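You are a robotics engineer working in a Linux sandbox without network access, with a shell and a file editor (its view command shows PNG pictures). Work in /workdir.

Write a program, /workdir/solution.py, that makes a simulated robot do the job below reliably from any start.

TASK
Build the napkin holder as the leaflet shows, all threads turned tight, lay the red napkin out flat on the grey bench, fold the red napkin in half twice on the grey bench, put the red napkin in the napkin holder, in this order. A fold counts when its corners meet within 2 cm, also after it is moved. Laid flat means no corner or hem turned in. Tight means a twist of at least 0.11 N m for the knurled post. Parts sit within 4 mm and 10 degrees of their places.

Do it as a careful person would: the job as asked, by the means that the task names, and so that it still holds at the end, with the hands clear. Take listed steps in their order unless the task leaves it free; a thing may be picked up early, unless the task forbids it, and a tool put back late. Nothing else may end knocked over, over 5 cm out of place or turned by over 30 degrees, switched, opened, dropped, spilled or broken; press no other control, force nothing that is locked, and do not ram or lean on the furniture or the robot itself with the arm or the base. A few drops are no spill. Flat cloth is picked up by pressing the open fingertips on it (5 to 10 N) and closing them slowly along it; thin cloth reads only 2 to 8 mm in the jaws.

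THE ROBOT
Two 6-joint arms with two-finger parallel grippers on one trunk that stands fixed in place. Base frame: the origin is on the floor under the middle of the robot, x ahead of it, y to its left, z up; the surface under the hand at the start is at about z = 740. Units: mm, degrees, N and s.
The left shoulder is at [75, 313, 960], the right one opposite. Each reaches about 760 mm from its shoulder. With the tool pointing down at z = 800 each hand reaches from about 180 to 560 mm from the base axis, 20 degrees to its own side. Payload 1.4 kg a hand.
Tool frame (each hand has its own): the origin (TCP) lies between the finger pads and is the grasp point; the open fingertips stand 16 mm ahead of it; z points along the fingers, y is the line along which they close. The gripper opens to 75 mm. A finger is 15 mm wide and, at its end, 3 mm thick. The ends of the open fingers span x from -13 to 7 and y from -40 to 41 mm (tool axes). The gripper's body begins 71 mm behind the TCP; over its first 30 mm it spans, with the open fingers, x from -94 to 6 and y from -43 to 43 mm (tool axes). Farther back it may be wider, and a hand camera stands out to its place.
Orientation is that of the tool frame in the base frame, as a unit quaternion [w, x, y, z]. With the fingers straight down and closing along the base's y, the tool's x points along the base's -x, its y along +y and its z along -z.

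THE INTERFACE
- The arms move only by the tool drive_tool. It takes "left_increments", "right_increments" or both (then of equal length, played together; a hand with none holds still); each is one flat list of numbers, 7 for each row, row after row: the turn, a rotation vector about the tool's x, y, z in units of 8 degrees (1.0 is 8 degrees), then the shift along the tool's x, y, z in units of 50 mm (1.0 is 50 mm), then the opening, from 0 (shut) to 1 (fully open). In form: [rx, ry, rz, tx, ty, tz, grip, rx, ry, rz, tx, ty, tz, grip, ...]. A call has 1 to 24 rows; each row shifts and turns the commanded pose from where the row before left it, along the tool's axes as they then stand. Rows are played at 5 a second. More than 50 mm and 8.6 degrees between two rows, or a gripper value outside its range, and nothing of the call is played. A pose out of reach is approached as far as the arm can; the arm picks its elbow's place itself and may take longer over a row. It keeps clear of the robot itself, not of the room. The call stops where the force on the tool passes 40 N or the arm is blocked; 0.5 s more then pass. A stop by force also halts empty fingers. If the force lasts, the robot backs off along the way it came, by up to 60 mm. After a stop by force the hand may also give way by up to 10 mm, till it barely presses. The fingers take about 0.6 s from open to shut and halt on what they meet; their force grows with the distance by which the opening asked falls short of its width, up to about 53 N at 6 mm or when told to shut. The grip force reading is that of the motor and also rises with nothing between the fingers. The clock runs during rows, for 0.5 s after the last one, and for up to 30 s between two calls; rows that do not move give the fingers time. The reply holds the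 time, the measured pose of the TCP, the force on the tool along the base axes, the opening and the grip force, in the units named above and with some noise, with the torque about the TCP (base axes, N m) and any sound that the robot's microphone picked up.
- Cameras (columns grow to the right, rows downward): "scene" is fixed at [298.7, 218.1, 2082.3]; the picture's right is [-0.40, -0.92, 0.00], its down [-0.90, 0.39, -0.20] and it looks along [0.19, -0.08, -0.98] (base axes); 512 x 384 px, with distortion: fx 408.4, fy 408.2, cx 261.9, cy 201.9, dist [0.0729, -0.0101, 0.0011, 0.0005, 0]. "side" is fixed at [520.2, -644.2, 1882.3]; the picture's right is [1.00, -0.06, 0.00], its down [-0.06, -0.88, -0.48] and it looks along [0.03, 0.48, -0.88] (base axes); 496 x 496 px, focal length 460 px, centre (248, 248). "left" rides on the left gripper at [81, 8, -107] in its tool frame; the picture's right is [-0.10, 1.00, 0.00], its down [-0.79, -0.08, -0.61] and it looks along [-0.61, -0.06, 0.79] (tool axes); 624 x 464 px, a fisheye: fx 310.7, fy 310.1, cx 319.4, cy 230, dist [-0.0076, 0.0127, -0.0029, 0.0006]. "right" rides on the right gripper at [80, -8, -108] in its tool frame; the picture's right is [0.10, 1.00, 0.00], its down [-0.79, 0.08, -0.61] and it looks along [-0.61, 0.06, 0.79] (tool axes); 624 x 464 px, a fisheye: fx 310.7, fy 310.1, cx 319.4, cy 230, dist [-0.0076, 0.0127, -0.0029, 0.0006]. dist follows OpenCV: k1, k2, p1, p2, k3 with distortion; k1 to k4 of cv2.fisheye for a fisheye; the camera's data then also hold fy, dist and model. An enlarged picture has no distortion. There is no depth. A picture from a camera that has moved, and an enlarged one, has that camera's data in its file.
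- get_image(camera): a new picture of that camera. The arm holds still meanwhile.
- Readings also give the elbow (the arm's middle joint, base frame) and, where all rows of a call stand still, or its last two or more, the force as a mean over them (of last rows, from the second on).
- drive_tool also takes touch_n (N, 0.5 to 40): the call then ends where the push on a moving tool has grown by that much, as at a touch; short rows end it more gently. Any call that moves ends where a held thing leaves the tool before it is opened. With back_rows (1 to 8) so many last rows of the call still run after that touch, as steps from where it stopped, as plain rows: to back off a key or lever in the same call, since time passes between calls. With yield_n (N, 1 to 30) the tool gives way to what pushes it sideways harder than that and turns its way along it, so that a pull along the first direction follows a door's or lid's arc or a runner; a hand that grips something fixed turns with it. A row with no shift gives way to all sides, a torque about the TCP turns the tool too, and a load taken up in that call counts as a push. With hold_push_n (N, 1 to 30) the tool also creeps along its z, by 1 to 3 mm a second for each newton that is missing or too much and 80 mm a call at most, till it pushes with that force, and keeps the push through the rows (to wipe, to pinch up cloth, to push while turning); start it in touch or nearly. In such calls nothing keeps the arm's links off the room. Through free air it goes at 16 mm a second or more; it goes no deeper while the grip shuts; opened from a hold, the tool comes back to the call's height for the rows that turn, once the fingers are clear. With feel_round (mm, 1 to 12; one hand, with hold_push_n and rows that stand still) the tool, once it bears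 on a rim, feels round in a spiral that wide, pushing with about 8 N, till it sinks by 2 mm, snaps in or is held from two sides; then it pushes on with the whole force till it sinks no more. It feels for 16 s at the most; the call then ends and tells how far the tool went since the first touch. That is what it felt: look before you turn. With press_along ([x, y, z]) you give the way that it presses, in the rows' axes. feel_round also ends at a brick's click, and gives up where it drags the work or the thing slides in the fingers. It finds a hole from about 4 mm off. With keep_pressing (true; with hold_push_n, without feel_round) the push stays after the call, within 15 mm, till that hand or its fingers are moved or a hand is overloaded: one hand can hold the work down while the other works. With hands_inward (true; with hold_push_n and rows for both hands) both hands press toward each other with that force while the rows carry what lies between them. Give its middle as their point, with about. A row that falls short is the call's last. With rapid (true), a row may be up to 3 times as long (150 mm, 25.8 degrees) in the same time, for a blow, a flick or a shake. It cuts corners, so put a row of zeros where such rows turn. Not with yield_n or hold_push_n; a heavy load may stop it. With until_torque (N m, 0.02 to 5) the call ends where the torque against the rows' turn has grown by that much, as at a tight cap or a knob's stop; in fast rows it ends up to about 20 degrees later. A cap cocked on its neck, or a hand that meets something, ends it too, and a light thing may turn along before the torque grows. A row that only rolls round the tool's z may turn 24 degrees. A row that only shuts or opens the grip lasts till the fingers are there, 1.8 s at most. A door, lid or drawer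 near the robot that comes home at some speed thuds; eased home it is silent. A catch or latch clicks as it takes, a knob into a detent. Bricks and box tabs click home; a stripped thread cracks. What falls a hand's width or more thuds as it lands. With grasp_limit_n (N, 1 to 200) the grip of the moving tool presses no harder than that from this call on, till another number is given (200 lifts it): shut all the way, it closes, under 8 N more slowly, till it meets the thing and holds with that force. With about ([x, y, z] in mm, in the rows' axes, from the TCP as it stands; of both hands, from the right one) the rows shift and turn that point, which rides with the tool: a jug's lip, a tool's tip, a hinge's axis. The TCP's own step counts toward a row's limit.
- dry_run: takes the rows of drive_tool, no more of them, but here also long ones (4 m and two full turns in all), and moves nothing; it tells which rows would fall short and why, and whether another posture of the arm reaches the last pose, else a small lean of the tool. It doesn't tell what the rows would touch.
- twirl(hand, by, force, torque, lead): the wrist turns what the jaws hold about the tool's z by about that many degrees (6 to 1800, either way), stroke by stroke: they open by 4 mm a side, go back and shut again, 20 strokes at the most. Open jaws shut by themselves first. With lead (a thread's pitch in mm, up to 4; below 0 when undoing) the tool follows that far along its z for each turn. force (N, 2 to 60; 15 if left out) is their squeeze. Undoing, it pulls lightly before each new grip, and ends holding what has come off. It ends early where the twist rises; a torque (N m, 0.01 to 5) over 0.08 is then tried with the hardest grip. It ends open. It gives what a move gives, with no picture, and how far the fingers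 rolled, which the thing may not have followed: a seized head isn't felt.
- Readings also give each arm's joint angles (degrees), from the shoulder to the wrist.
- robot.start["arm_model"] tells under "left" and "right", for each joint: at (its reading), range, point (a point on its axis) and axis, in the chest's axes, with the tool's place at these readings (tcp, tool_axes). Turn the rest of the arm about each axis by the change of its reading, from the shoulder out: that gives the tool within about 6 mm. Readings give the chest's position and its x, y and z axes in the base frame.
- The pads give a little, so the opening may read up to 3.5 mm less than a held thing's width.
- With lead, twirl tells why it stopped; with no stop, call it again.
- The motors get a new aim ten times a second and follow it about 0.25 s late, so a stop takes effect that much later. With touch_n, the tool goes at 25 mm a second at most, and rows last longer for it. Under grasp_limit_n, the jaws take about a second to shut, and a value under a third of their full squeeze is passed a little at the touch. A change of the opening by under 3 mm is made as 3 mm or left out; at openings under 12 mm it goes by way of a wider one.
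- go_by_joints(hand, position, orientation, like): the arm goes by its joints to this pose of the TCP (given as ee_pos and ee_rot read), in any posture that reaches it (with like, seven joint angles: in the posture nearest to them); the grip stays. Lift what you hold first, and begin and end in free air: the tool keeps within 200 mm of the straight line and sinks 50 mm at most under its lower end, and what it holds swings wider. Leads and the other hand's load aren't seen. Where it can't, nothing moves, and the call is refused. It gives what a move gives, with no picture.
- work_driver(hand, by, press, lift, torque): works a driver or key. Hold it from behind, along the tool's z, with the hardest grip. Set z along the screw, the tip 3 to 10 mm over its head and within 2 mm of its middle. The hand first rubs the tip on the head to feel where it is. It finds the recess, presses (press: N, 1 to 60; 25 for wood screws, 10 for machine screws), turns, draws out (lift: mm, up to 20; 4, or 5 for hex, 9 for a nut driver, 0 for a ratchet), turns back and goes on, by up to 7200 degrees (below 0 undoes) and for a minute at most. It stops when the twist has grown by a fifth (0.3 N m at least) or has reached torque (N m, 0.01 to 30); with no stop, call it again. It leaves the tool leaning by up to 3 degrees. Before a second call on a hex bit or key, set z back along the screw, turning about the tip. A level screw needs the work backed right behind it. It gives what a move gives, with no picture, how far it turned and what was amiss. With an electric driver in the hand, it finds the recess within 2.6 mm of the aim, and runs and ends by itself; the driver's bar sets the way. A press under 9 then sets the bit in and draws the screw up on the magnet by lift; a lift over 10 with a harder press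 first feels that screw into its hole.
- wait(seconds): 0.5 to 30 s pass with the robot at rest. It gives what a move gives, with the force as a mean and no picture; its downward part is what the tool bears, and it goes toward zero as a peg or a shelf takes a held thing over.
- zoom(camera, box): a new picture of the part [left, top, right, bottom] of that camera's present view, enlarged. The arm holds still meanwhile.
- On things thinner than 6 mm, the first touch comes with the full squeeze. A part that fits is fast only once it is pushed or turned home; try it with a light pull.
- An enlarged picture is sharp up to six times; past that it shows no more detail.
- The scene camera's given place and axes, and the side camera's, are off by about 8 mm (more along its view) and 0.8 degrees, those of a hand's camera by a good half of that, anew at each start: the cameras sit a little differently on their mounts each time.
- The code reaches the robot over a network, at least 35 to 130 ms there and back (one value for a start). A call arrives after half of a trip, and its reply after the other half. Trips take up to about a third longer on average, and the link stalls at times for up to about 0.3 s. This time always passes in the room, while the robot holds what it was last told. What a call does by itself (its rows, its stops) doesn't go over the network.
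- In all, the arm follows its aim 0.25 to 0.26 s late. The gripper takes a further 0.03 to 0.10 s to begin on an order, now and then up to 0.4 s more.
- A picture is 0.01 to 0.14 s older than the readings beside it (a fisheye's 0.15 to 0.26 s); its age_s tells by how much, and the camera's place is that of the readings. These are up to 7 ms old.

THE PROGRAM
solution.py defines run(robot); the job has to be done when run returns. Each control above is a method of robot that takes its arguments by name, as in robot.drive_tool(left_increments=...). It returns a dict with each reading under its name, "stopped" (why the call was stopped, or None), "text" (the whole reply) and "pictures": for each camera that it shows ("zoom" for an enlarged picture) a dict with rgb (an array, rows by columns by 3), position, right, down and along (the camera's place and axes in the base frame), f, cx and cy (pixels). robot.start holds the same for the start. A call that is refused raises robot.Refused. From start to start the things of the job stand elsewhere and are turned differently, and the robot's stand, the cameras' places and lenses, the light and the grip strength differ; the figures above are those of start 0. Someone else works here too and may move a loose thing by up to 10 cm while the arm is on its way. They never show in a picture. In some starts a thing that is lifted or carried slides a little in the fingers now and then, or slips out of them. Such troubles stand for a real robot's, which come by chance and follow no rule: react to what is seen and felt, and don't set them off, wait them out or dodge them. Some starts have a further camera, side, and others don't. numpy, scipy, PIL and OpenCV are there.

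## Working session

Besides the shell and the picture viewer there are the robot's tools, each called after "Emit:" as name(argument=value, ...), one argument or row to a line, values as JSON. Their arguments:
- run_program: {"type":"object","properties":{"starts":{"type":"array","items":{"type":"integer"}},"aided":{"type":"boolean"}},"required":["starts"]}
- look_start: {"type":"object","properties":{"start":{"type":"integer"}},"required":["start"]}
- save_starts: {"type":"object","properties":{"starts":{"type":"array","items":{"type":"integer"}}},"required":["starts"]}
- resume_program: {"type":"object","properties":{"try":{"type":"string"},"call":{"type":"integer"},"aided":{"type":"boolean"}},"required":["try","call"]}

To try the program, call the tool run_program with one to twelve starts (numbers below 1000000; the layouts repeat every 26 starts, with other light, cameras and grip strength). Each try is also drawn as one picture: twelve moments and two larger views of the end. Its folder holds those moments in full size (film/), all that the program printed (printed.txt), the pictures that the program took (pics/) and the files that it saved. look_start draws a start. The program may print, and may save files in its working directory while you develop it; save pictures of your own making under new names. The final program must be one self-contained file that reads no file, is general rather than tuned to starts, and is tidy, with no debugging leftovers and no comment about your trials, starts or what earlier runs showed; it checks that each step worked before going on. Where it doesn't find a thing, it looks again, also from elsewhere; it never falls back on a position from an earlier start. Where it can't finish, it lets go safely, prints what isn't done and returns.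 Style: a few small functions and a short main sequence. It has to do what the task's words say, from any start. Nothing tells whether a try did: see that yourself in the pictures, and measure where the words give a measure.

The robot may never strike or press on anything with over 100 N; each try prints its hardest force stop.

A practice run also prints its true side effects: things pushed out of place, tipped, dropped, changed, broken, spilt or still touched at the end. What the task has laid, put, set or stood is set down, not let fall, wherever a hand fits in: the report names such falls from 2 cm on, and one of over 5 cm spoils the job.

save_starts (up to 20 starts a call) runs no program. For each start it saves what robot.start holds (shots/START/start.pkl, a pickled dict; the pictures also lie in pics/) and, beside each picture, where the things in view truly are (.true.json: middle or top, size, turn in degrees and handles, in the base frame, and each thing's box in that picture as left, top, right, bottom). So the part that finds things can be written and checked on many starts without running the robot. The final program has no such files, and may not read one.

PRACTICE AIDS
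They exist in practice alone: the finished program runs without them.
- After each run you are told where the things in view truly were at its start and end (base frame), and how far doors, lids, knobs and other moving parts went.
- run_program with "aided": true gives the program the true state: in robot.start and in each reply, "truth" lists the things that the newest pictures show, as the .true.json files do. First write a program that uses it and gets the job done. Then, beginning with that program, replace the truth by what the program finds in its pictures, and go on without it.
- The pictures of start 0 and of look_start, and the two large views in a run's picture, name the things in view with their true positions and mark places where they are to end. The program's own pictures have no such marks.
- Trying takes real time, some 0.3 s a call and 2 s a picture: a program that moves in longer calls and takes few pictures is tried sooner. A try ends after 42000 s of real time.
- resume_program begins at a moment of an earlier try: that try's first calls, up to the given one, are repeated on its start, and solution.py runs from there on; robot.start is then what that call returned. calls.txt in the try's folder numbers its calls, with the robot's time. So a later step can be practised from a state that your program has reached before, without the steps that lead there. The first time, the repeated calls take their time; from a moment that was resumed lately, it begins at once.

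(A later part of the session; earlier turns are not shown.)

View /workdir/a.png

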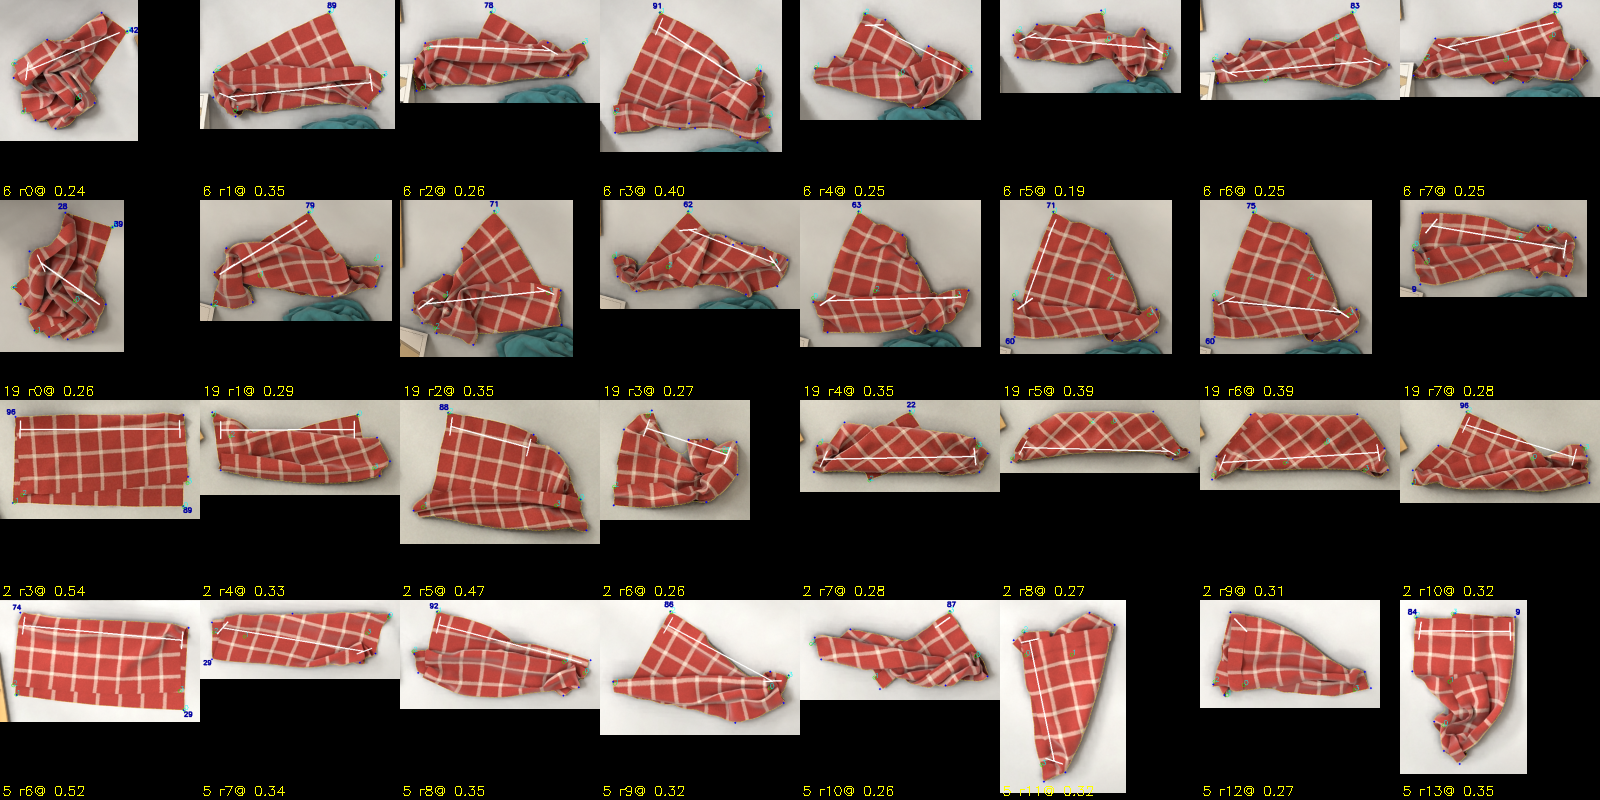

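```bash
cd /workdir; ./py - <<'E'
from sub import sub
s=open('src/i_napkin.py').read()
a=s.index('def holds(room, cloth)'); b=s.index('def plan_smoothing')
s=s[:a]+'''def hem_points(cloth, corner):
    """Places on the hems that run straight from a true corner, as far as the cloth lies flat there; given as tips."""
    for way, inward in (corner.ways, corner.ways[::-1]):
        place = corner.place + 50 * way
        for gone in range(75, 351, 25):
            last, place = place, cloth.edge(place + 25 * way, -inward)
            if norm(place - last) > 26.5 or cloth.squareness(norm(cloth.plan.points[..., :2] - last - 25 * inward) < 45, way) < 0.4:
                break
            way = unit(way + unit(place - last))
            inward = square_to(way) * np.sign(square_to(way) @ inward)
            if gone >= 125:
                yield Tip(place, np.array([-way, inward]), 90, 0.41)


def holds(room, cloth):
    """Pairs of tips by which to lift the napkin, with their promise: true corners, a hem between them, a wide span, and the near side, which hung lowest."""
    on_hems = [(tip, point) for tip in cloth.tips if tip.true > 0.4 for point in hem_points(cloth, tip)]
    for a, b in [*itertools.combinations(cloth.tips, 2), *on_hems]:
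        span, along = norm(b.place - a.place), unit(b.place - a.place)
        inward = square_to(along) * np.sign((cloth.centre - a.place) @ square_to(along))
        beyond = max(cloth.read(cloth.depth, np.linspace(a.place, b.place, 20)))
        hem = max(tip.true * (max(tip.ways @ way) > 0.97) for tip, way in ((a, along), (b, -along))) * (beyond < 20)
        far = min(a.place[0], b.place[0]) - cloth.outline[:, 0].min()
        if 120 < span < NAPKIN + 25:
            offsets = cloth.plan.points[..., :2] - a.place
            hem += max(0, cloth.squareness((np.abs(offsets @ inward - 30) < 40) & (np.abs(offsets @ along - span / 2) < span / 2), along)) / 2
            yield 100 * (a.true + b.true) + 70 * hem + 0.4 * span - beyond - 0.3 * (a.angle + b.angle + far) + 10 * room.whims(()), a, b, inward


def plan_spread(room, cloth, may_finish):
    """The most promising lift. Held by two true corners, the napkin is pulled toward the robot and should come to lie flat.
    Else it is pulled away, which leaves the corners that hung lowest near at hand."""
    yaw, depth = heading(room.bench[:, 0]), NAPKIN - HEM_INSET - PINCH_OPENING / 2
    toward = free_place(room, (NAPKIN, NAPKIN), yaw, (410, 20)) @ shift(NAPKIN / 2 - depth)
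    away = free_place(room, (depth, NAPKIN + 50), yaw + 180, (440, 30)) @ shift(-depth / 2)
    best = (-np.inf, None)
    for promise, a, b, inward in sorted(holds(room, cloth), key=lambda hold: -hold[0])[:40]:
        for neat in (True, False)[not (may_finish and min(a.true, b.true) > 0.42 and inward[0] > 0):]:
            if promise + 100 * neat - 15 > best[0]:
                pinches = [tip_pinches(cloth, tip, inward, neat) for tip in (a, b)]
                way = (inward, toward, HEM_PULL) if neat else (-inward * np.sign(inward[0]), away, ROUGH_PULL)
                drape = Drape(room, pinches, *way, NAPKIN + 5).plan()
                print("   hold", a.place.round(), b.place.round(), round(a.true, 2), round(b.true, 2), round(promise), round(heading(inward)), neat, drape.cost)
                best = max(best, (promise + 100 * neat - drape.cost, drape), key=lambda choice: choice[0])
    for tip in sorted(cloth.tips, key=lambda tip: tip.angle - 100 * tip.true + 10 * room.whims(())):
        for hand in room.rig.hands if best[1] is None else ():
            drape = Drape(room, [tip_pinches(cloth, tip, unit(cloth.centre - tip.place), False)], -X[:2], away, ROUGH_PULL).plan(hand)
            best = max(best, (-drape.cost, drape), key=lambda choice: choice[0])
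    require(best[1], "no part of the napkin is within reach")
    return best[1]


'''+s[b:]
open('src/i_napkin.py','w').write(s)
E
python3 build.py >/dev/null; cd dev; cat vc.py; cat > off4.py <<'E'
from vc import *
import lib,time,glob,sys
log=[]; lib.print=lambda *a,**k:log.append(a)
tiles=[]
for s,ks in ((6,range(8)),(19,range(8)),(2,range(3,11)),(5,range(6,14))):
    r=f'126_start{s}'; room=ck(r,min(int(f.split('_')[-1][:-4]) for f in glob.glob(f'/workdir/runs/{r}/ck_*.pkl'))); room=room[0] if isinstance(room,tuple) else room
    out=[]
    for k in ks:
        c=cl(r,f'r{k}'); t0=time.time(); log.clear(); d=plan_spread(room,c,True)
        p=[g[1].place for g in d.grips.values()]; c.view.marks=[(p[0],p[-1])]+[(g[1].place-19*g[1].closing,g[1].place+19*g[1].closing) for g in d.grips.values()]
        im=drawcloth(c,c.tc,1,28); f=200/max(*im.shape[:2],430); im=cv2.resize(im,None,fx=f,fy=f,interpolation=cv2.INTER_AREA)[:200,:200]; t=np.zeros((200,200,3),np.uint8); t[:im.shape[0],:im.shape[1]]=im; tiles.append(t)
        out.append(f'{time.time()-t0:.0f}s {sum(np.isinf(l[-1]) for l in log)}/{len(log)}')
    print(s,out)
save('/workdir/a.png',np.vstack([np.hstack(tiles[i:i+8]) for i in range(0,32,8)]))
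E
rm -f ../a.png; ../py off4.py
```

```text
import os
from util import *
def cl(run,name):
    v=kept(run,name); low,high=v.on_level(box((0,v.size[0]-1),(0,v.size[1]-1),(0,))[:,:2],742).min(0)[:2],v.on_level(box((0,v.size[0]-1),(0,v.size[1]-1),(0,))[:,:2],742).max(0)[:2]
    c=Cloth(Plan(v,742,np.maximum(low,(120,-800)),np.minimum(high,(900,600)),1.0),v.grey); c.tc=(np.array(v.truth[0]['own_corners'])+v.off)[:,:2] if v.truth else []; c.open=v.truth[0]['lies_open'] if v.truth else 0
    c.marks=getattr(v,'marks',[])
    return c
def drawcloth(c,extra=(),scale=1.0,pad=40):
    im=c.plan.rgb.copy(); P=lambda p: tuple(int(round(v)) for v in c.plan.cells(p)[::-1])
    for p in c.outline[::3]: im[P(p)[::-1]]=(255,255,0)
    for t in c.tips:
        cv2.circle(im,P(t.place),2,(0,0,255),-1)
        if t.true>0.05: cv2.putText(im,'%d'%(t.true*100),P(t.place-14*unit(t.ways.sum(0))+[4,-10]),0,.5,(0,0,160),2)
    for i,p in enumerate(extra): cv2.circle(im,P(p),4,(0,255,0),1); cv2.putText(im,str(i),P(p),0,.5,(0,255,255),1)
    for a,b in getattr(c,'marks',[]): cv2.line(im,P(a),P(b),(255,255,255),2)
    u=c.plan.cells(c.outline); a=np.maximum(u.min(0)-pad,0).astype(int); b=(u.max(0)+pad).astype(int)
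    return cv2.resize(im[a[0]:b[0],a[1]:b[1]],None,fx=scale,fy=scale,interpolation=cv2.INTER_CUBIC)Traceback (most recent call last):
  File "/workdir/dev/off4.py", line 10, in <module>
    p=[g[1].place for g in d.grips.values()]; c.view.marks=[(p[0],p[-1])]+[(g[1].place-19*g[1].closing,g[1].place+19*g[1].closing) for g in d.grips.values()]
                                              ^^^^^^
AttributeError: 'Cloth' object has no attribute 'view'
```

View /workdir/a.png

```text
The path /workdir/a.png does not exist. Please provide a valid path.
```

```bash
cd /workdir/dev; sed -i 's/c.view.marks=/c.marks=/' off4.py; ../py off4.py
```

```text
6 ['16s 11/14', '8s 6/7', '4s 14/15', '10s 11/12', '2s 1/3', '4s 11/14', '6s 6/7', '3s 3/4']
19 ['19s 28/30', '4s 7/8', '4s 5/6', '4s 8/9', '9s 22/23', '12s 25/27', '12s 24/26', '1s 0/1']
2 ['1s 0/1', '1s 0/1', '2s 1/3', '1s 0/1', '3s 0/7', '1s 0/2', '1s 1/3', '5s 1/2']
5 ['1s 0/1', '1s 3/5', '1s 0/1', '1s 1/2', '3s 19/19', '1s 1/3', '1s 8/8', '1s 0/1']
```

View /workdir/a.png

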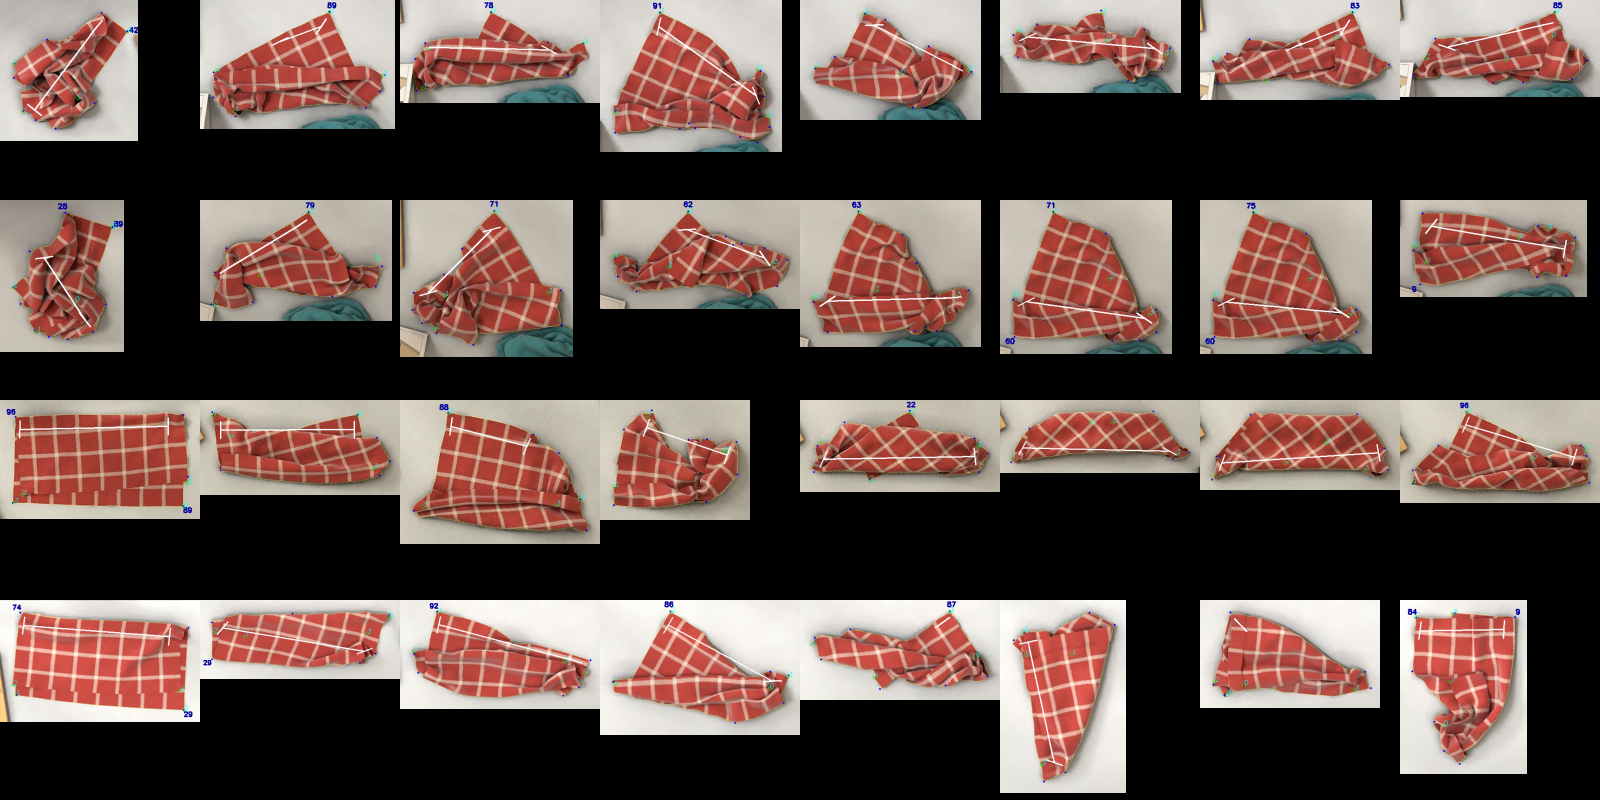

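```bash
cd /workdir; ./py - <<'E'
from sub import sub
sub('h_handling.py','ROUGH_PULL = Pull([(352, 372, 0), (352, 352, 0)], [(241, 345, 0), (137, 280, -8), (59, 147, -16), (16, 52, -20)], [(0, 13, -20)], 55)','ROUGH_PULL = Pull([(290, 372, 0), (290, 352, 0)], [(175, 325, 0), (80, 240, -5), (22, 130, -12), (5, 50, -15)], [(0, 13, -15)], 55)')
sub('i_napkin.py','free_place(room, (depth, NAPKIN + 50), yaw + 180, (440, 30)) @ shift(-depth / 2)','free_place(room, (230, NAPKIN + 50), yaw + 180, (415, 30)) @ shift(-115)')
E
cat dev/stowmap.py; grep -n "def persist" -B12 -A22 src/*.py | cut -d- -f3- | cut -c1-200; grep -n "^def dragged" -A95 src/f_assemble.py | cut -d- -f2- | cut -c1-220
```

```text
from built import *
import lib,time
lib.print=lambda *a,**k:None
room=built(9); room.heap=[]; room.clutter=[]; room.board=flat_pose(500,450,0)
pin=[Pinch(np.array([320.,130+s*76]),-X[:2],opening=66) for s in (1,-1)]
for x in (380,440,500):
  for y in (-110,-160,-210,-260):
    out=[]
    for yaw in range(-60,46,15):
        place_holder(room,flat_pose(x,y,yaw)); d=Drape(room,[[p] for p in pin],X[:2],room.holder@shift(-58,0,14),STOW_PULL).plan(); out.append(f'{min(d.cost,999):4.0f}')
    print(x,y,*out)

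def find_again(room, part):
    """Look anew at the bench and at the part; a held one that gives trouble is laid down, to be taken afresh."""
    relocate(room)
    for hand in room.rig.hands:
        if hand.part and check_grasp(room, hand) and room.mishaps % 3:
            return
        if hand.part:
            return put_down(room, hand)
    search(room, part)


src/f_assemble.py:607:def persist(room, what, step, recover, most=10):
    """Take steps till one tells that the thing is done; after a mishap, recover first."""
    room.mishaps, amiss = 0, False
    for _ in range(3 * most):
        try:
            if amiss:
                recover()
            amiss = False
            if step():
                return
        except Mishap as mishap:
            print(f"Trying again: {mishap}.")
            room.mishaps, amiss = room.mishaps + 1, True
        if room.mishaps > most:
            break
        checkpoint(room, what)
    raise Failed(f"I could not {what}")


def build_holder(room):
    """Fit the parts in the leaflet's order."""
    list_parts(room)
    for part in room.parts[:2]:
529:def dragged(holder, point, by):
    """Where the holder ends when one point of it is dragged."""
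    lever = point - at(holder)
    swing = np.degrees(np.cross(lever, by)[2] / (lever[:2] @ lever[:2] + 170 ** 2))
    return pose(point + by) @ turn(Z, swing) @ pose(-point) @ holder


def plan_drag(room):
    """The socket grip, in the holder's frame, and the shortest drag that bring the holder within reach and make room for the napkin."""
    hand = room.rig.right
    sockets = box((-SOCKET_X, SOCKET_X), (-SOCKET_Y, SOCKET_Y), (HOLDER_TOP + 4,))
    for width, far, way, socket in itertools.product((LANE + 20, LANE - 20, 0), range(20, 181, 15), (180, 160, 200, 140, 220, 120, 240, 100, 260, 80, 280, 0), sockets):
        by = far * turn(Z, way)[:3, 0]
        holder = dragged(room.holder, carry(room.holder, socket), by)
        rim = carry(holder, box(*[np.linspace(-HOLDER_HALF, HOLDER_HALF, 5)] * 2, (8,)))
        free = within(rim, room.bench, BENCH_SIZE / 2 + 25).all() and all(block.distance(rim).min() > -10 for block in room.heap)
        if free and lane(room, holder) > width and workable(room, holder, 22):
            tools = pose(carry(room.holder, socket)) @ attitudes((0, 15)) @ shift(z=-16)
            slack = np.min([hand.slack(t) for t in (tools, backed(tools, LOOK_BACK), moved(tools, by), moved(backed(tools, 45), by))], 0)
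            tools = tools[slack > 4]
            tools = tools[room.clearance(hand, tools, 32, other=False) > 1] if len(tools) else tools
            if len(tools):
                inward = unit(at(room.holder) - carry(room.holder, socket))
                return inv(room.holder) @ tools[np.argmax(-tools[:, :3, 0] @ inward - 10 * tools[:, 2, 2])], by
    raise Failed("the holder cannot be brought within reach")


def drag_holder(room):
    """Pull the holder along by one of its sockets."""
    hand = room.rig.right
    grip, by = plan_drag(room)
    print("   drag", at(grip), by)
    travel(room, hand, backed(room.holder @ grip, LOOK_BACK), 50)
    tool = sight_holder(room, hand.picture())[0].value @ grip
    run_in(hand, tool, 32)
    if 11 < hand.jaws(0) < 20:
        for goal in hand.line(moved(hand.pose, by), 20, hand.pose) + [moved(hand.pose, by)]:
            hand.go(hand.corrected(goal, 0.9, 70), 12)
        place_holder(room, dragged(room.holder, carry(tool, (0, 0, 16)), (at(hand.pose) - at(tool)) * [1, 1, 0]))
        hand.go(hand.pose)
    release(room, hand, 16)
    hand.go(backed(hand.aim, 30), opening=50)
    sight_holder(room, hand.picture(), reaches=WIDE_SEARCH)


def fit_step(room, part):
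    """Take the next step with a part, from whichever hand has it."""
    left, right = room.rig.hands
    if not workable(room, room.holder, -4 if right.part or left.part else 4):
        if right.part:
            put_down(room, right)
        drag_holder(room)
    elif not left.part and not right.part:
        pick_up(room, first_to_take(room, part))
    elif part not in (left.part, right.part):
        put_down(room, left if left.part else right)
    elif left.part:
        pass_on(room, part)
    elif not held_well(right):
        put_down(room, right)
    else:
        room.rig.heard = ""
        part.fast = {POST: screw_on, RAIL: click_in, PLATE: slot_in}[part.kind](room, part, over_seat(room, part))
        place_holder(room, room.holder)
    return part.fast


def find_again(room, part):
    """Look anew at the bench and at the part; a held one that gives trouble is laid down, to be taken afresh."""
    relocate(room)
    for hand in room.rig.hands:
        if hand.part and check_grasp(room, hand) and room.mishaps % 3:
            return
        if hand.part:
            return put_down(room, hand)
    search(room, part)


def persist(room, what, step, recover, most=10):
    """Take steps till one tells that the thing is done; after a mishap, recover first."""
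    room.mishaps, amiss = 0, False
    for _ in range(3 * most):
        try:
            if amiss:
                recover()
            amiss = False
            if step():
                return
        except Mishap as mishap:
            print(f"Trying again: {mishap}.")
            room.mishaps, amiss = room.mishaps + 1, True
        if room.mishaps > most:
            break
        checkpoint(room, what)
    raise Failed(f"I could not {what}")
```

```bash
cd /workdir; tail -12 src/f_assemble.py; for f in place_holder sight_holder lane workable relocate find_clutter survey park travel release run_in; do awk "/^def $f\\(/{p=1} p&&/^\$/{c++; if(c==2){exit}} p{if(\$0!=\"\")c=0; print}" src/*.py; done | grep -v '^$' | cut -c1-210; grep -n "^class Room" -A22 src/*.py | cut -d- -f3- | cut -c1-200; cat dev/built.py
```

```text
    raise Failed(f"I could not {what}")


def build_holder(room):
    """Fit the parts in the leaflet's order."""
    list_parts(room)
    for part in room.parts[:2]:
        persist(room, "find both posts", lambda: search(room, part) or True, lambda: relocate(room), 3)
    if lane(room, room.holder) < LANE:
        persist(room, "make room", lambda: drag_holder(room) or True, lambda: relocate(room))
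    for part in room.parts:
        persist(room, f"fit a {part.kind.name}", lambda: fit_step(room, part), lambda: find_again(room, part))
def place_holder(room, seen):
    room.holder = flat_pose(*at(seen)[:2], heading(seen[:3, 0]))
    for part in room.parts:
        if part.fast:
            part.pose = room.holder @ part.seat
def sight_holder(room, view, hiding=(), reaches=NEAR_SEARCH):
    """The holder's pose as a hand's camera sees it, and that sight."""
    camera, holder = [view.tool, view.hand.mount], Unknown(room.holder, (reaches[0] / 3,) * 2 + (2,), (0.5, 0.5, reaches[0] / 10))
    hiding = own_hand(view, camera) + [([holder, p.seat], p.kind.solids) for p in room.parts if p.fast] + list(hiding)
    sight = Sight(view, camera, [holder], HOLDER, hiding)
    share = fit([sight], [holder], reaches)
    trace(sight, f"holder {share:.2f}")
    if share < 0.55:
        raise Mishap("the holder is not where it was")
    place_holder(room, holder.value)
    return holder, sight
def lane(room, holder):
    """The width of bench that is left for the napkin between the holder and the board."""
    return carry(inv(room.bench) @ room.board, BOARD[0].points)[:, 1].min() - carry(inv(room.bench) @ holder, HOLDER[0].points)[:, 1].max()
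def workable(room, holder, spare):
    """Whether the right hand reaches all the empty seats of the holder at this pose, with some mm to spare."""
    hand = room.rig.right
    holder = moved(holder, spare * unit((at(holder) - shoulder(hand.side)) * [1, 1, 0]))
    for part in room.parts:
        if part.kind is POST and not part.fast:
            if len(strokes(hand, holder @ part.seat)) < 8:
                return False
        elif not part.fast:
            tools = ((holder @ part.seat @ part.kind.turns)[:, None] @ part.kind.grips[:part.kind.last]).reshape(-1, 4, 4)
            good = (np.minimum(hand.slack(tools), hand.slack(moved(tools, 45 * Z))) > 3) & (tools[:, 2, 2] < -0.7)
            if not np.any(good & (trunk_gap(hand, tools, hand_balls(16)) > 5)):
                return False
    return True
def relocate(room):
    """Look anew at the whole bench, where things may have been moved."""
    holder, board = find_boards(room)
    if np.any(np.array(apart(holder, room.holder)) > (8, 2)):
        place_holder(room, holder)
    if np.any(np.array(apart(board, room.board)) > (8, 2.5)):
        place_board(room, board)
    park(room, *room.rig.hands)
    find_clutter(room)
def find_clutter(room):
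    """Note the napkin's heap and whatever else stands on the bench as obstacles."""
    plan = bench_plan(room, room.rig.overview(), BENCH_Z, 5.0)
    room.grey = np.median(plan.logs[plan.seen], 0)
    red, yellow, light = bench_colours(plan, room.bench)
    rough = ndimage.maximum_filter(light, 3) - ndimage.minimum_filter(light, 3)
    free = ndimage.binary_erosion(plan.seen, iterations=4) & ~within(plan.points, room.holder, HOLDER_HALF + 15)
    free &= ~within(plan.points, room.board, BOARD_HALF + 15)
    napkin, teal = free & (red > 0.3) & (red > 1.8 * yellow), free & (red < -0.2)
    others = free & ((np.hypot(red, yellow) > 0.2) | (rough > 0.22)) & ~ndimage.binary_dilation(napkin | teal, iterations=5)
    room.heap = heap_blocks(plan, napkin, 34)
    room.clutter = heap_blocks(plan, teal, 90) + heap_blocks(plan, others, 280)
def survey(room):
    """Find the bench, the holder and the parts board, and calibrate arms and cameras on them."""
    rig = room.rig
    room.bench = find_bench(View(rig.robot.start["pictures"]["scene"]))
    room.holder, room.board = find_boards(room)
    calibration = Calibration(room)
    for hand, own, far in ((rig.right, "holder", "board"), (rig.left, "board", "holder")):
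        views = [look_at(room, hand, at(getattr(room, own)), 380, lowest=900)]
        for opening in (40, JAW_SPAN):
            hand.jaws(opening)
            views.append(hand.picture())
        calibrate_mount(hand, views)
        good = 0
        for name, distances, count in ((own, (300, 400), 6), (far, (450, 560), 2)):
            for tool in varied_lookouts(room, hand, at(getattr(room, name)), distances, count):
                with contextlib.suppress(Failed):
                    travel(room, hand, tool)
                good += calibration.add(hand.picture(), name, WIDE_SEARCH if good < 3 else NEAR_SEARCH)
        if good < 3:
            raise Failed(f"the {hand.name} camera does not show the boards")
        park(room, hand)
    calibration.add_scene()
def park(room, *hands):
    """Move hands out of the scene camera's way."""
    for hand in hands:
        if apart(hand.aim, park_pose(room, hand))[0] > 15:
            travel(room, hand, park_pose(room, hand))
def travel(room, hand, goal, opening=None):
    """Move a hand through the air; where it is held up, it tries a wider way."""
    if np.any(np.array(apart(hand.aim, hand.pose)) > (30, 10)):
        hand.command = hand.read.copy()
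    for margin in (12, 30, 50):
        path = route(room, hand, goal, margin)
        hand.follow(path + path[-1:], opening)
        if np.all(np.array(apart(hand.pose, goal)) < np.array((9, 2.2)) * (1 if margin == 12 else 1.6)):
            return
        hand.command = hand.read.copy()
    raise Mishap(f"the {hand.name} hand is blocked")
def release(room, hand, spare=10.0):
    hand.part = None
    hand.jaws(hand.width + spare, grasp_limit_n=200)
    hand.go(backed(hand.aim, 45))
def run_in(hand, tool, opening):
    """Go the last of the way to a grip along the fingers."""
    hand.go(backed(tool, 28), opening=opening)
    hand.settle(backed(tool, 28), 1.5, 3)
    hand.go(hand.aim @ shift(z=26), 9)
    hand.settle(tool, 0.8, 4)
src/c_plan.py:9:class Room:
    """What is known of the bench and the things on it."""

    def __init__(self, robot):
        self.rig = Rig(robot)
        self.bench = self.holder = self.board = None
        self.parts, self.heap, self.clutter = [], [], []
        self.mishaps, self.chance = 0, np.random.default_rng(0)

    def whims(self, shape):
        """Random additions to the scores of plans, so that after mishaps other plans get their turn."""
        return self.chance.normal(0, min(self.mishaps, 4), shape)

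    def fixtures(self):
        """The bench, and walls that may stand beside and behind it."""
        x, y = BENCH_SIZE / 2
        return [Block(self.bench @ shift(z=-200), (x, y, 200)), Block(self.bench @ shift(y=y + 215), (2000, 200, 2000)),
                Block(self.bench @ shift(x=x + 200), (200, 2000, 2000))]

    def obstacles(self, without=()):
        blocks = self.fixtures() + self.heap + self.clutter
        if self.holder is not None:
            blocks += [Block(self.holder, (HOLDER_HALF, HOLDER_HALF, HOLDER_TOP)), Block(self.board, (*BOARD_HALF, BOARD_TOP))]
from util import *
import glob,re
BUILT={4:('052',464),2:('052',459),13:('052',575),0:('052',519),20:('053',463),1:('053',576),3:('053',849),5:('053',507),6:('053',549),9:('050',498),10:('054',470),12:('054',478),17:('054',527),22:('054',558),23:('055',605),25:('055',568),15:('056',430),11:('057',477),7:('057',486),8:('058',581),14:('058',984),19:('058',589),16:('058',553),21:('058',492),24:('058',490)}
def built(i):
    r,n=BUILT[i]; room=ck(f'{r}_start{i}',n); room.mishaps=0; room.chance=np.random.default_rng(0); return room
def floor_map(room,k=0.35):
    pts=np.dstack(np.meshgrid(np.arange(100,950,1/k),np.arange(-760,720,1/k),[745.],indexing='ij'))
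    im=np.full(pts.shape,255,np.uint8); im[within(pts,room.bench,BENCH_SIZE/2)]=200
    im[within(pts,room.holder,HOLDER_HALF)]=(220,170,90); im[within(pts,room.board,BOARD_HALF)]=(200,150,70)
    for b in room.heap: im[b.distance(pts)<0]=(220,90,90)
    for b in room.clutter: im[b.distance(pts)<0]=(60,160,160) if b.half[2]<100 else (90,90,200)
    for x in (270,640): im[int((x-100)*k)]=0
    return im
if __name__=='__main__':
    ims=[];lab=[]
    for i in sorted(BUILT):
        try: ims.append(floor_map(built(i),0.25)); lab.append(str(i))
        except Exception as e: print(i,repr(e))
    mont(ims,'/workdir/a.png',5,1,lab)
```

```bash
cd /workdir; python3 build.py >/dev/null; cd dev; cat > stowmap.py <<'E'
from built import *
import lib,time
lib.print=lambda *a,**k:None
room=built(9); room.heap=[]; room.clutter=[]; room.board=flat_pose(500,450,0)
for p in room.parts: p.kind = {'post': POST, 'rail': RAIL}.get(p.kind.name, PLATE); p.balls = p.kind.balls
t0=time.time()
for x in (380,440,500):
  for y in (-110,-180,-250,-320):
    out=[]
    for s in (1,-1):
      pin=[at_brim(Pinch(np.array([320.,130+s*88]),-X[:2],opening=30)),Pinch(np.array([320.,130-s*80]),-X[:2],opening=30)]
      for yaw in range(-60,46,15):
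        place_holder(room,flat_pose(x,y,yaw)); d=Scoop(room,[[p] for p in pin],X[:2],room.holder@shift(-82,0,14),STOW_PULL).plan(); out.append(f'{d.cost:3.0f}' if d.grips else '  .')
      out.append('|')
    print(x,y,*out)
print(time.time()-t0)
print([(i,*at(r.holder)[:2].round().astype(int).tolist(),round(heading(r.holder[:,0]))) for i in sorted(BUILT) for r in [built(i)]])
E
../py stowmap.py; rm -f ../a.png; ../py built.py
```

```text
380 -110   .   .   .   .   .   .   .   . |   .   .   .   .   .   .   .   . |
380 -180   .   .   .   .   .   .   .   . |   .   .   .   .   .   .   .   . |
380 -250   .   .   .   .   .   .   .   . |   .   .   .   .   .   .   .   . |
380 -320   .   .   .   .   .   .   .   . |   .   .   .   .   .   .   .   . |
440 -110   .   .   .   .   .   .   .   . |   .   .   .   .   .   .   .   . |
440 -180   .   .   .   .   .   .   .   . |   .   .   .   .   .   .   .   . |
440 -250   .   .   .   .   .   .   .   . |   .   .   .   .   .   .   .   . |
440 -320   .   .   .   .   .   .   .   . |   .   .   .   .   .   .   .   . |
500 -110   .   .   .   .   .   .   .   . |   .   .   .   .   .   .   .   . |
500 -180   .   .   .   .   .   .   .   . |   .   .   .   .   .   .   .   . |
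500 -250   .   .   .   .   .   .   .   . |   .   .   .   .   .   .   .   . |
500 -320   .   .   .   .   .   .   .   . |   .   .   .   .   .   .   .   . |
13.761571645736694
[(0, 423, -293, -7), (1, 483, -257, 149), (2, 413, -303, -153), (3, 500, -371, 42), (4, 376, -330, -66), (5, 474, -313, 17), (6, 403, -387, -173), (7, 379, -255, -8), (8, 470, -335, 63), (9, 423, -386, 17), (10, 391, -354, -93), (11, 454, -449, 96), (12, 445, -271, 172), (13, 484, -291, 114), (14, 358, -287, -120), (15, 474, -352, 12), (16, 499, -462, 110), (17, 425, -175, 18), (19, 394, -257, 2), (20, 378, -385, -92), (21, 431, -358, -24), (22, 409, -304, -164), (23, 384, -267, -168), (24, 393, -330, -83), (25, 487, -331, 111)]
```

View /workdir/a.png

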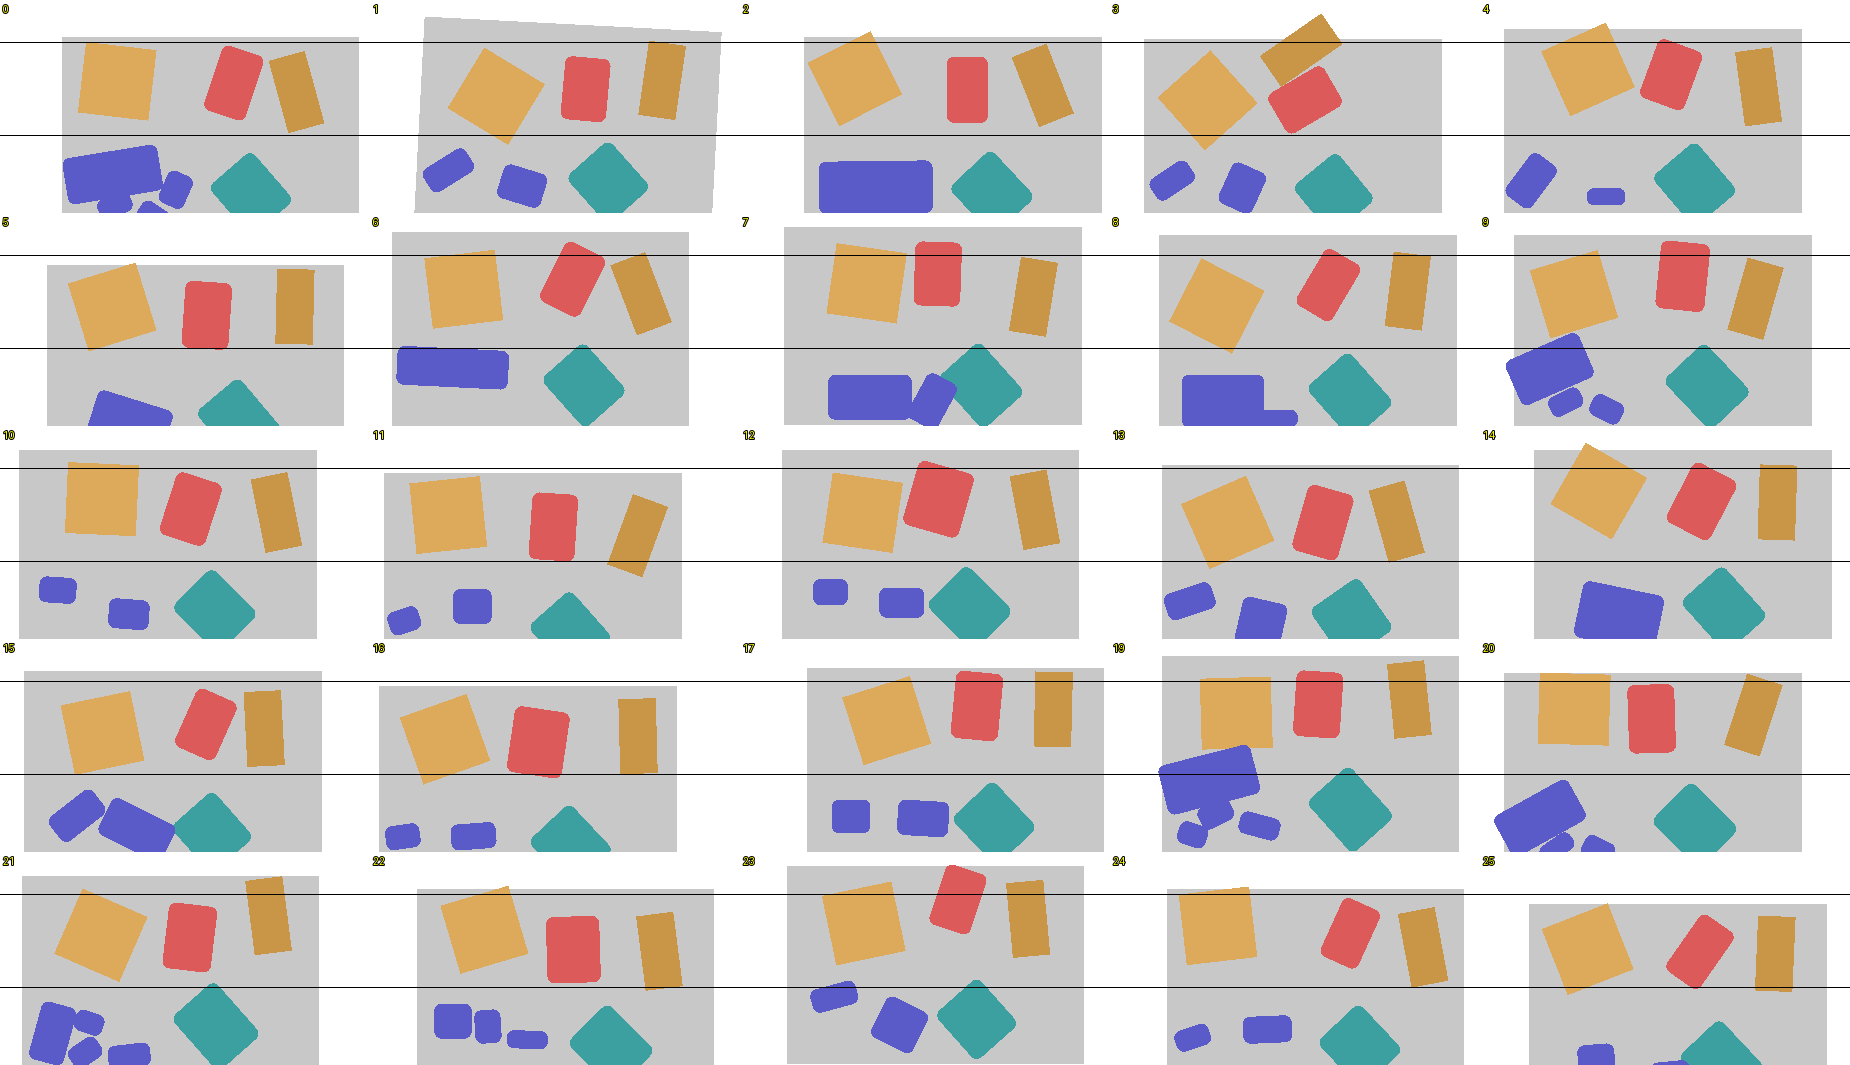

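```bash
cd /workdir/dev; sed -n '/def obstacles/,/^def [a-z]/p' ../src/c_plan.py | cut -c1-200; cat > off5.py <<'E'
from built import *
import lib,time
lib.print=lambda *a,**k:None
room=built(9); room.heap=[]; room.clutter=[]; room.board=flat_pose(500,450,0)
for p in room.parts: p.kind = {'post': POST, 'rail': RAIL}.get(p.kind.name, PLATE); p.balls = p.kind.balls
for hy,yaw in ((-180,0),(-180,-20),(-180,90)):
  place_holder(room,flat_pose(440,hy,yaw))
  for s in (1,-1):
    pin=[at_brim(Pinch(np.array([340.,130+s*88]),-X[:2],opening=30)),Pinch(np.array([340.,130-s*80]),-X[:2],opening=30)]
    d=Scoop(room,[[p] for p in pin],X[:2],room.holder@turn(Z,-90*(yaw==90))@shift(-82,0,14),STOW_PULL)
    for hand in room.rig.hands:
        sign=hand.side; pinch=d.pinches[sign][0]; out=[]
        for lean in (20,27,-20,-27):
          for yw in (90,-90):
            tool=flat_pose(*pinch.place, heading(pinch.closing), CLOTH_Z + abs(lean) / 10) @ turn(X, lean) @ turn(Z, yw) @ DOWN @ pose(-FINGERTIPS)
            if sign*d.start[:3,1]@tool[:3,2]>0: continue
            grip=inv(d.start@shift(y=sign*d.span/2))@tool; tools,leans=d.tools(hand,sign,pinch,grip,d.span)
            cl=room.clearance(hand,moved(tools[1:],8*Z),18,other=False)
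            out.append(f"{abs(lean)}{'in' if sign*d.start[:3,1]@tool[:3,0]<0 else 'out'}: s0 {hand.slack(tool):.0f} sl {hand.slack(tools).min():.0f}@{hand.slack(tools).argmin()} c0 {room.clearance(hand,moved(tools,17*Z),30,other=False)[0]:.0f} cl {cl.min():.0f}@{cl.argmin()+1}")
        print(yaw,'brim' if pinch.brim else 'shut',hand.name,' | '.join(out))
E
../py off5.py
```

```text
    def obstacles(self, without=()):
        blocks = self.fixtures() + self.heap + self.clutter
        if self.holder is not None:
            blocks += [Block(self.holder, (HOLDER_HALF, HOLDER_HALF, HOLDER_TOP)), Block(self.board, (*BOARD_HALF, BOARD_TOP))]
            blocks += [capsule(*carry(self.board, [(x, y, 5), (x, y, 24)]), 8) for x in (-35, 35) for y in (-22, 140)]
            blocks += [capsule(*carry(self.holder, [(x, y, 5), (x, y, SOCKET_TOP - 6)]), 7)
                       for x in (-SOCKET_X, SOCKET_X) for y in (-SOCKET_Y, SOCKET_Y)]
            blocks += [Block(self.holder @ shift(y=SLOT_Y), (39, 6, SLOT_TOP)), Block(self.board @ shift(y=-128), (24, 7, 22))]
            blocks += [Block(self.holder @ shift(x, STUD_Y), (0, 0, STUD_TOP - 3), 3) for x in (-STUD_X, STUD_X)]
            blocks += [Block(self.board @ shift(x, -75), (0, 0, 16), 3) for x in (-41, 41)]
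        for part in self.parts:
            if part not in without and part.pose is not None:
                blocks += part.blocks()
        return blocks

    def clearance(self, hand, tools, width=None, without=(), other=None, load=True):
        """For each tool pose, the least distance from the hand and its load to anything else."""
        tools = np.asarray(tools).reshape(-1, 4, 4)
        balls = hand_balls(hand.opening if width is None else width)
        if hand.part is not None and load:
            balls = np.r_[balls, place_balls(hand.grasp, hand.part.balls)]
        points, least = place_balls(tools, balls)[..., :3], trunk_gap(hand, tools, balls)
        for block in self.obstacles([*without, hand.part]):
            near = norm(tools[:, :3, 3] - block.centre) < block.reach + 340
            if near.any():
                least[near] = np.minimum(least[near], (block.distance(points[near]) - balls[:, 3]).min(1))
        partner = self.rig.other(hand)
        if other is not False:
            theirs = arm_balls(partner, partner.aim if other is None else other) + [0, 0, 0, 20]
            theirs = theirs[theirs[:, 3] > 29]
            least = np.minimum(least, (norm(points[:, balls[:, 3] > 9, None] - theirs[:, :3])
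                                       - balls[balls[:, 3] > 9, 3:] - theirs[:, 3]).min((1, 2)))
        return least


def place_balls(poses, balls):
0 brim left 20out: s0 41 sl 5@7 c0 12 cl -10@13 | 20in: s0 31 sl -20@14 c0 12 cl -47@13 | 27out: s0 38 sl 6@5 c0 12 cl -7@13 | 27in: s0 36 sl -19@14 c0 12 cl -8@11
0 shut right 20in: s0 -17 sl -17@0 c0 12 cl 2@14 | 20out: s0 44 sl 10@14 c0 12 cl -10@13 | 27in: s0 -17 sl -17@1 c0 7 cl 3@14 | 27out: s0 52 sl 11@14 c0 -4 cl -7@13
0 shut left 20out: s0 41 sl 5@7 c0 12 cl -10@13 | 20in: s0 30 sl -20@14 c0 12 cl -47@13 | 27out: s0 40 sl 6@5 c0 12 cl -7@13 | 27in: s0 34 sl -19@14 c0 12 cl -8@11
0 brim right 20in: s0 -16 sl -17@0 c0 12 cl 2@14 | 20out: s0 46 sl 10@14 c0 12 cl -10@13 | 27in: s0 -16 sl -16@1 c0 9 cl 3@14 | 27out: s0 54 sl 11@14 c0 -7 cl -7@13
-20 brim left 20out: s0 41 sl 6@6 c0 12 cl -10@13 | 20in: s0 31 sl 7@6 c0 12 cl -3@11 | 27out: s0 38 sl 5@6 c0 12 cl -7@13 | 27in: s0 36 sl 7@6 c0 12 cl -8@11
-20 shut right 20in: s0 -17 sl -17@0 c0 -3 cl -23@14 | 20out: s0 44 sl 8@13 c0 12 cl -10@13 | 27in: s0 -17 sl -17@1 c0 -10 cl -22@14 | 27out: s0 52 sl 4@13 c0 6 cl -7@13
-20 shut left 20out: s0 41 sl 6@6 c0 12 cl -10@13 | 20in: s0 30 sl 7@6 c0 12 cl -3@11 | 27out: s0 40 sl 5@6 c0 12 cl -7@13 | 27in: s0 34 sl 7@6 c0 12 cl -8@11
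-20 brim right 20in: s0 -16 sl -17@0 c0 -9 cl -23@14 | 20out: s0 46 sl 8@13 c0 12 cl -10@13 | 27in: s0 -16 sl -16@1 c0 -10 cl -22@14 | 27out: s0 54 sl 4@13 c0 4 cl -7@13
90 brim left 20out: s0 41 sl 5@7 c0 12 cl -9@13 | 20in: s0 31 sl -20@14 c0 12 cl -47@13 | 27out: s0 38 sl 6@5 c0 12 cl -2@13 | 27in: s0 36 sl -19@14 c0 12 cl -6@12
90 shut right 20in: s0 -17 sl -17@0 c0 4 cl -4@12 | 20out: s0 44 sl 10@14 c0 12 cl -9@13 | 27in: s0 -17 sl -17@1 c0 -3 cl -6@12 | 27out: s0 52 sl 11@14 c0 1 cl -2@13
90 shut left 20out: s0 41 sl 5@7 c0 12 cl -9@13 | 20in: s0 30 sl -20@14 c0 12 cl -47@13 | 27out: s0 40 sl 6@5 c0 12 cl -2@13 | 27in: s0 34 sl -19@14 c0 12 cl -6@12
90 brim right 20in: s0 -16 sl -17@0 c0 6 cl -4@12 | 20out: s0 46 sl 10@14 c0 12 cl -9@13 | 27in: s0 -16 sl -16@1 c0 1 cl -6@12 | 27out: s0 54 sl 11@14 c0 -4 cl -2@13
```

```bash
cd /workdir; ./py - <<'E'
from sub import sub
sub('h_handling.py','STOW_PULL = Pull([(190, 228, 20), (190, 190, 20)], [(125, 165, 20), (68, 100, 22), (32, 46, 25)], [(12, 17, 28), (0, 8, 28)], 18, (0.05, 0.15, 0.6))','STOW_PULL = Pull([(180, 228, 18), (180, 190, 18)], [(120, 165, 18), (66, 100, 18), (32, 46, 20)], [(12, 17, 20), (0, 8, 20)], 18, (0.05, 0.15, 0.6))')
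E
python3 build.py >/dev/null; cd dev; cat > stowmap.py <<'E'
from built import *
import lib,time
lib.print=lambda *a,**k:None
room=built(9); room.heap=[]; room.clutter=[]; room.board=flat_pose(500,450,0)
for p in room.parts: p.kind = {'post': POST, 'rail': RAIL}.get(p.kind.name, PLATE); p.balls = p.kind.balls
t0=time.time()
for x in (380,440,500):
  for y in (-130,-190,-250,-310,-370):
    out=[]
    pin=[Pinch(np.array([340.,110+s*84]),-X[:2],opening=30) for s in (1,-1)]
    for q in (0,90,-90):
      for yaw in range(-75,31,15):
        place_holder(room,flat_pose(x,y,yaw+q)); d=Scoop(room,[[p] for p in pin],X[:2],room.holder@turn(Z,-q)@shift(-72,0,14),STOW_PULL).plan(); out.append(f'{d.cost:2.0f}' if d.grips else ' .')
      out.append('|')
    print(x,y,*out)
print(time.time()-t0)
E
../py stowmap.py
```

```text
380 -130  .  .  .  .  . 16 15  . |  .  .  .  .  .  . 16  . |  .  .  .  .  . 14 10  . |
380 -190  .  .  .  . 19 10 17  . |  .  .  .  . 19 10 17  . |  .  .  .  . 16 10 14  . |
380 -250  .  .  .  . 15 13  .  . |  .  .  .  . 15 19  .  . |  .  .  . 32 15 13 26  . |
380 -310  .  .  .  . 16  .  .  . |  .  .  .  . 23  .  .  . |  .  .  . 31 16 25  .  . |
380 -370  .  .  .  . 28  .  .  . |  .  .  .  .  .  .  .  . |  .  .  .  . 22  .  .  . |
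440 -130 39  . 23 14 13 11 11 20 |  .  . 23 21 12 10 18  . | 40  . 20 13 12 10 10 15 |
440 -190  .  . 24 16 14 13 13  . |  .  . 24 14 17 19 19  . |  .  . 21 14 13 12 13  . |
440 -250  .  . 25 17 14 13  .  . |  .  . 27 17 14 13  .  . |  .  . 24 17 14 13 25  . |
440 -310  .  .  . 24 17 25  .  . |  .  .  . 24 17  .  .  . |  .  .  . 24 17 20  .  . |
440 -370  .  .  .  .  .  .  .  . |  .  .  .  .  .  .  .  . |  .  .  .  .  .  .  .  . |
500 -130  . 32 17 15 14 13 13  . | 40 34 17 15 14 13 13  . | 38 31 17 15 14 13 13 23 |
500 -190  .  . 20 17 15 14 15  . |  .  . 20 17 15 14 22  . |  . 27 20 17 15 14 15  . |
500 -250  .  .  . 23 17 17  .  . |  .  .  . 24 17 17  .  . |  .  .  . 23 17 17 26  . |
500 -310  .  .  .  .  . 30  .  . |  .  .  .  .  .  .  .  . |  .  .  .  .  . 24  .  . |
500 -370  .  .  .  .  .  .  .  . |  .  .  .  .  .  .  .  . |  .  .  .  .  .  .  .  . |
59.28838801383972
```

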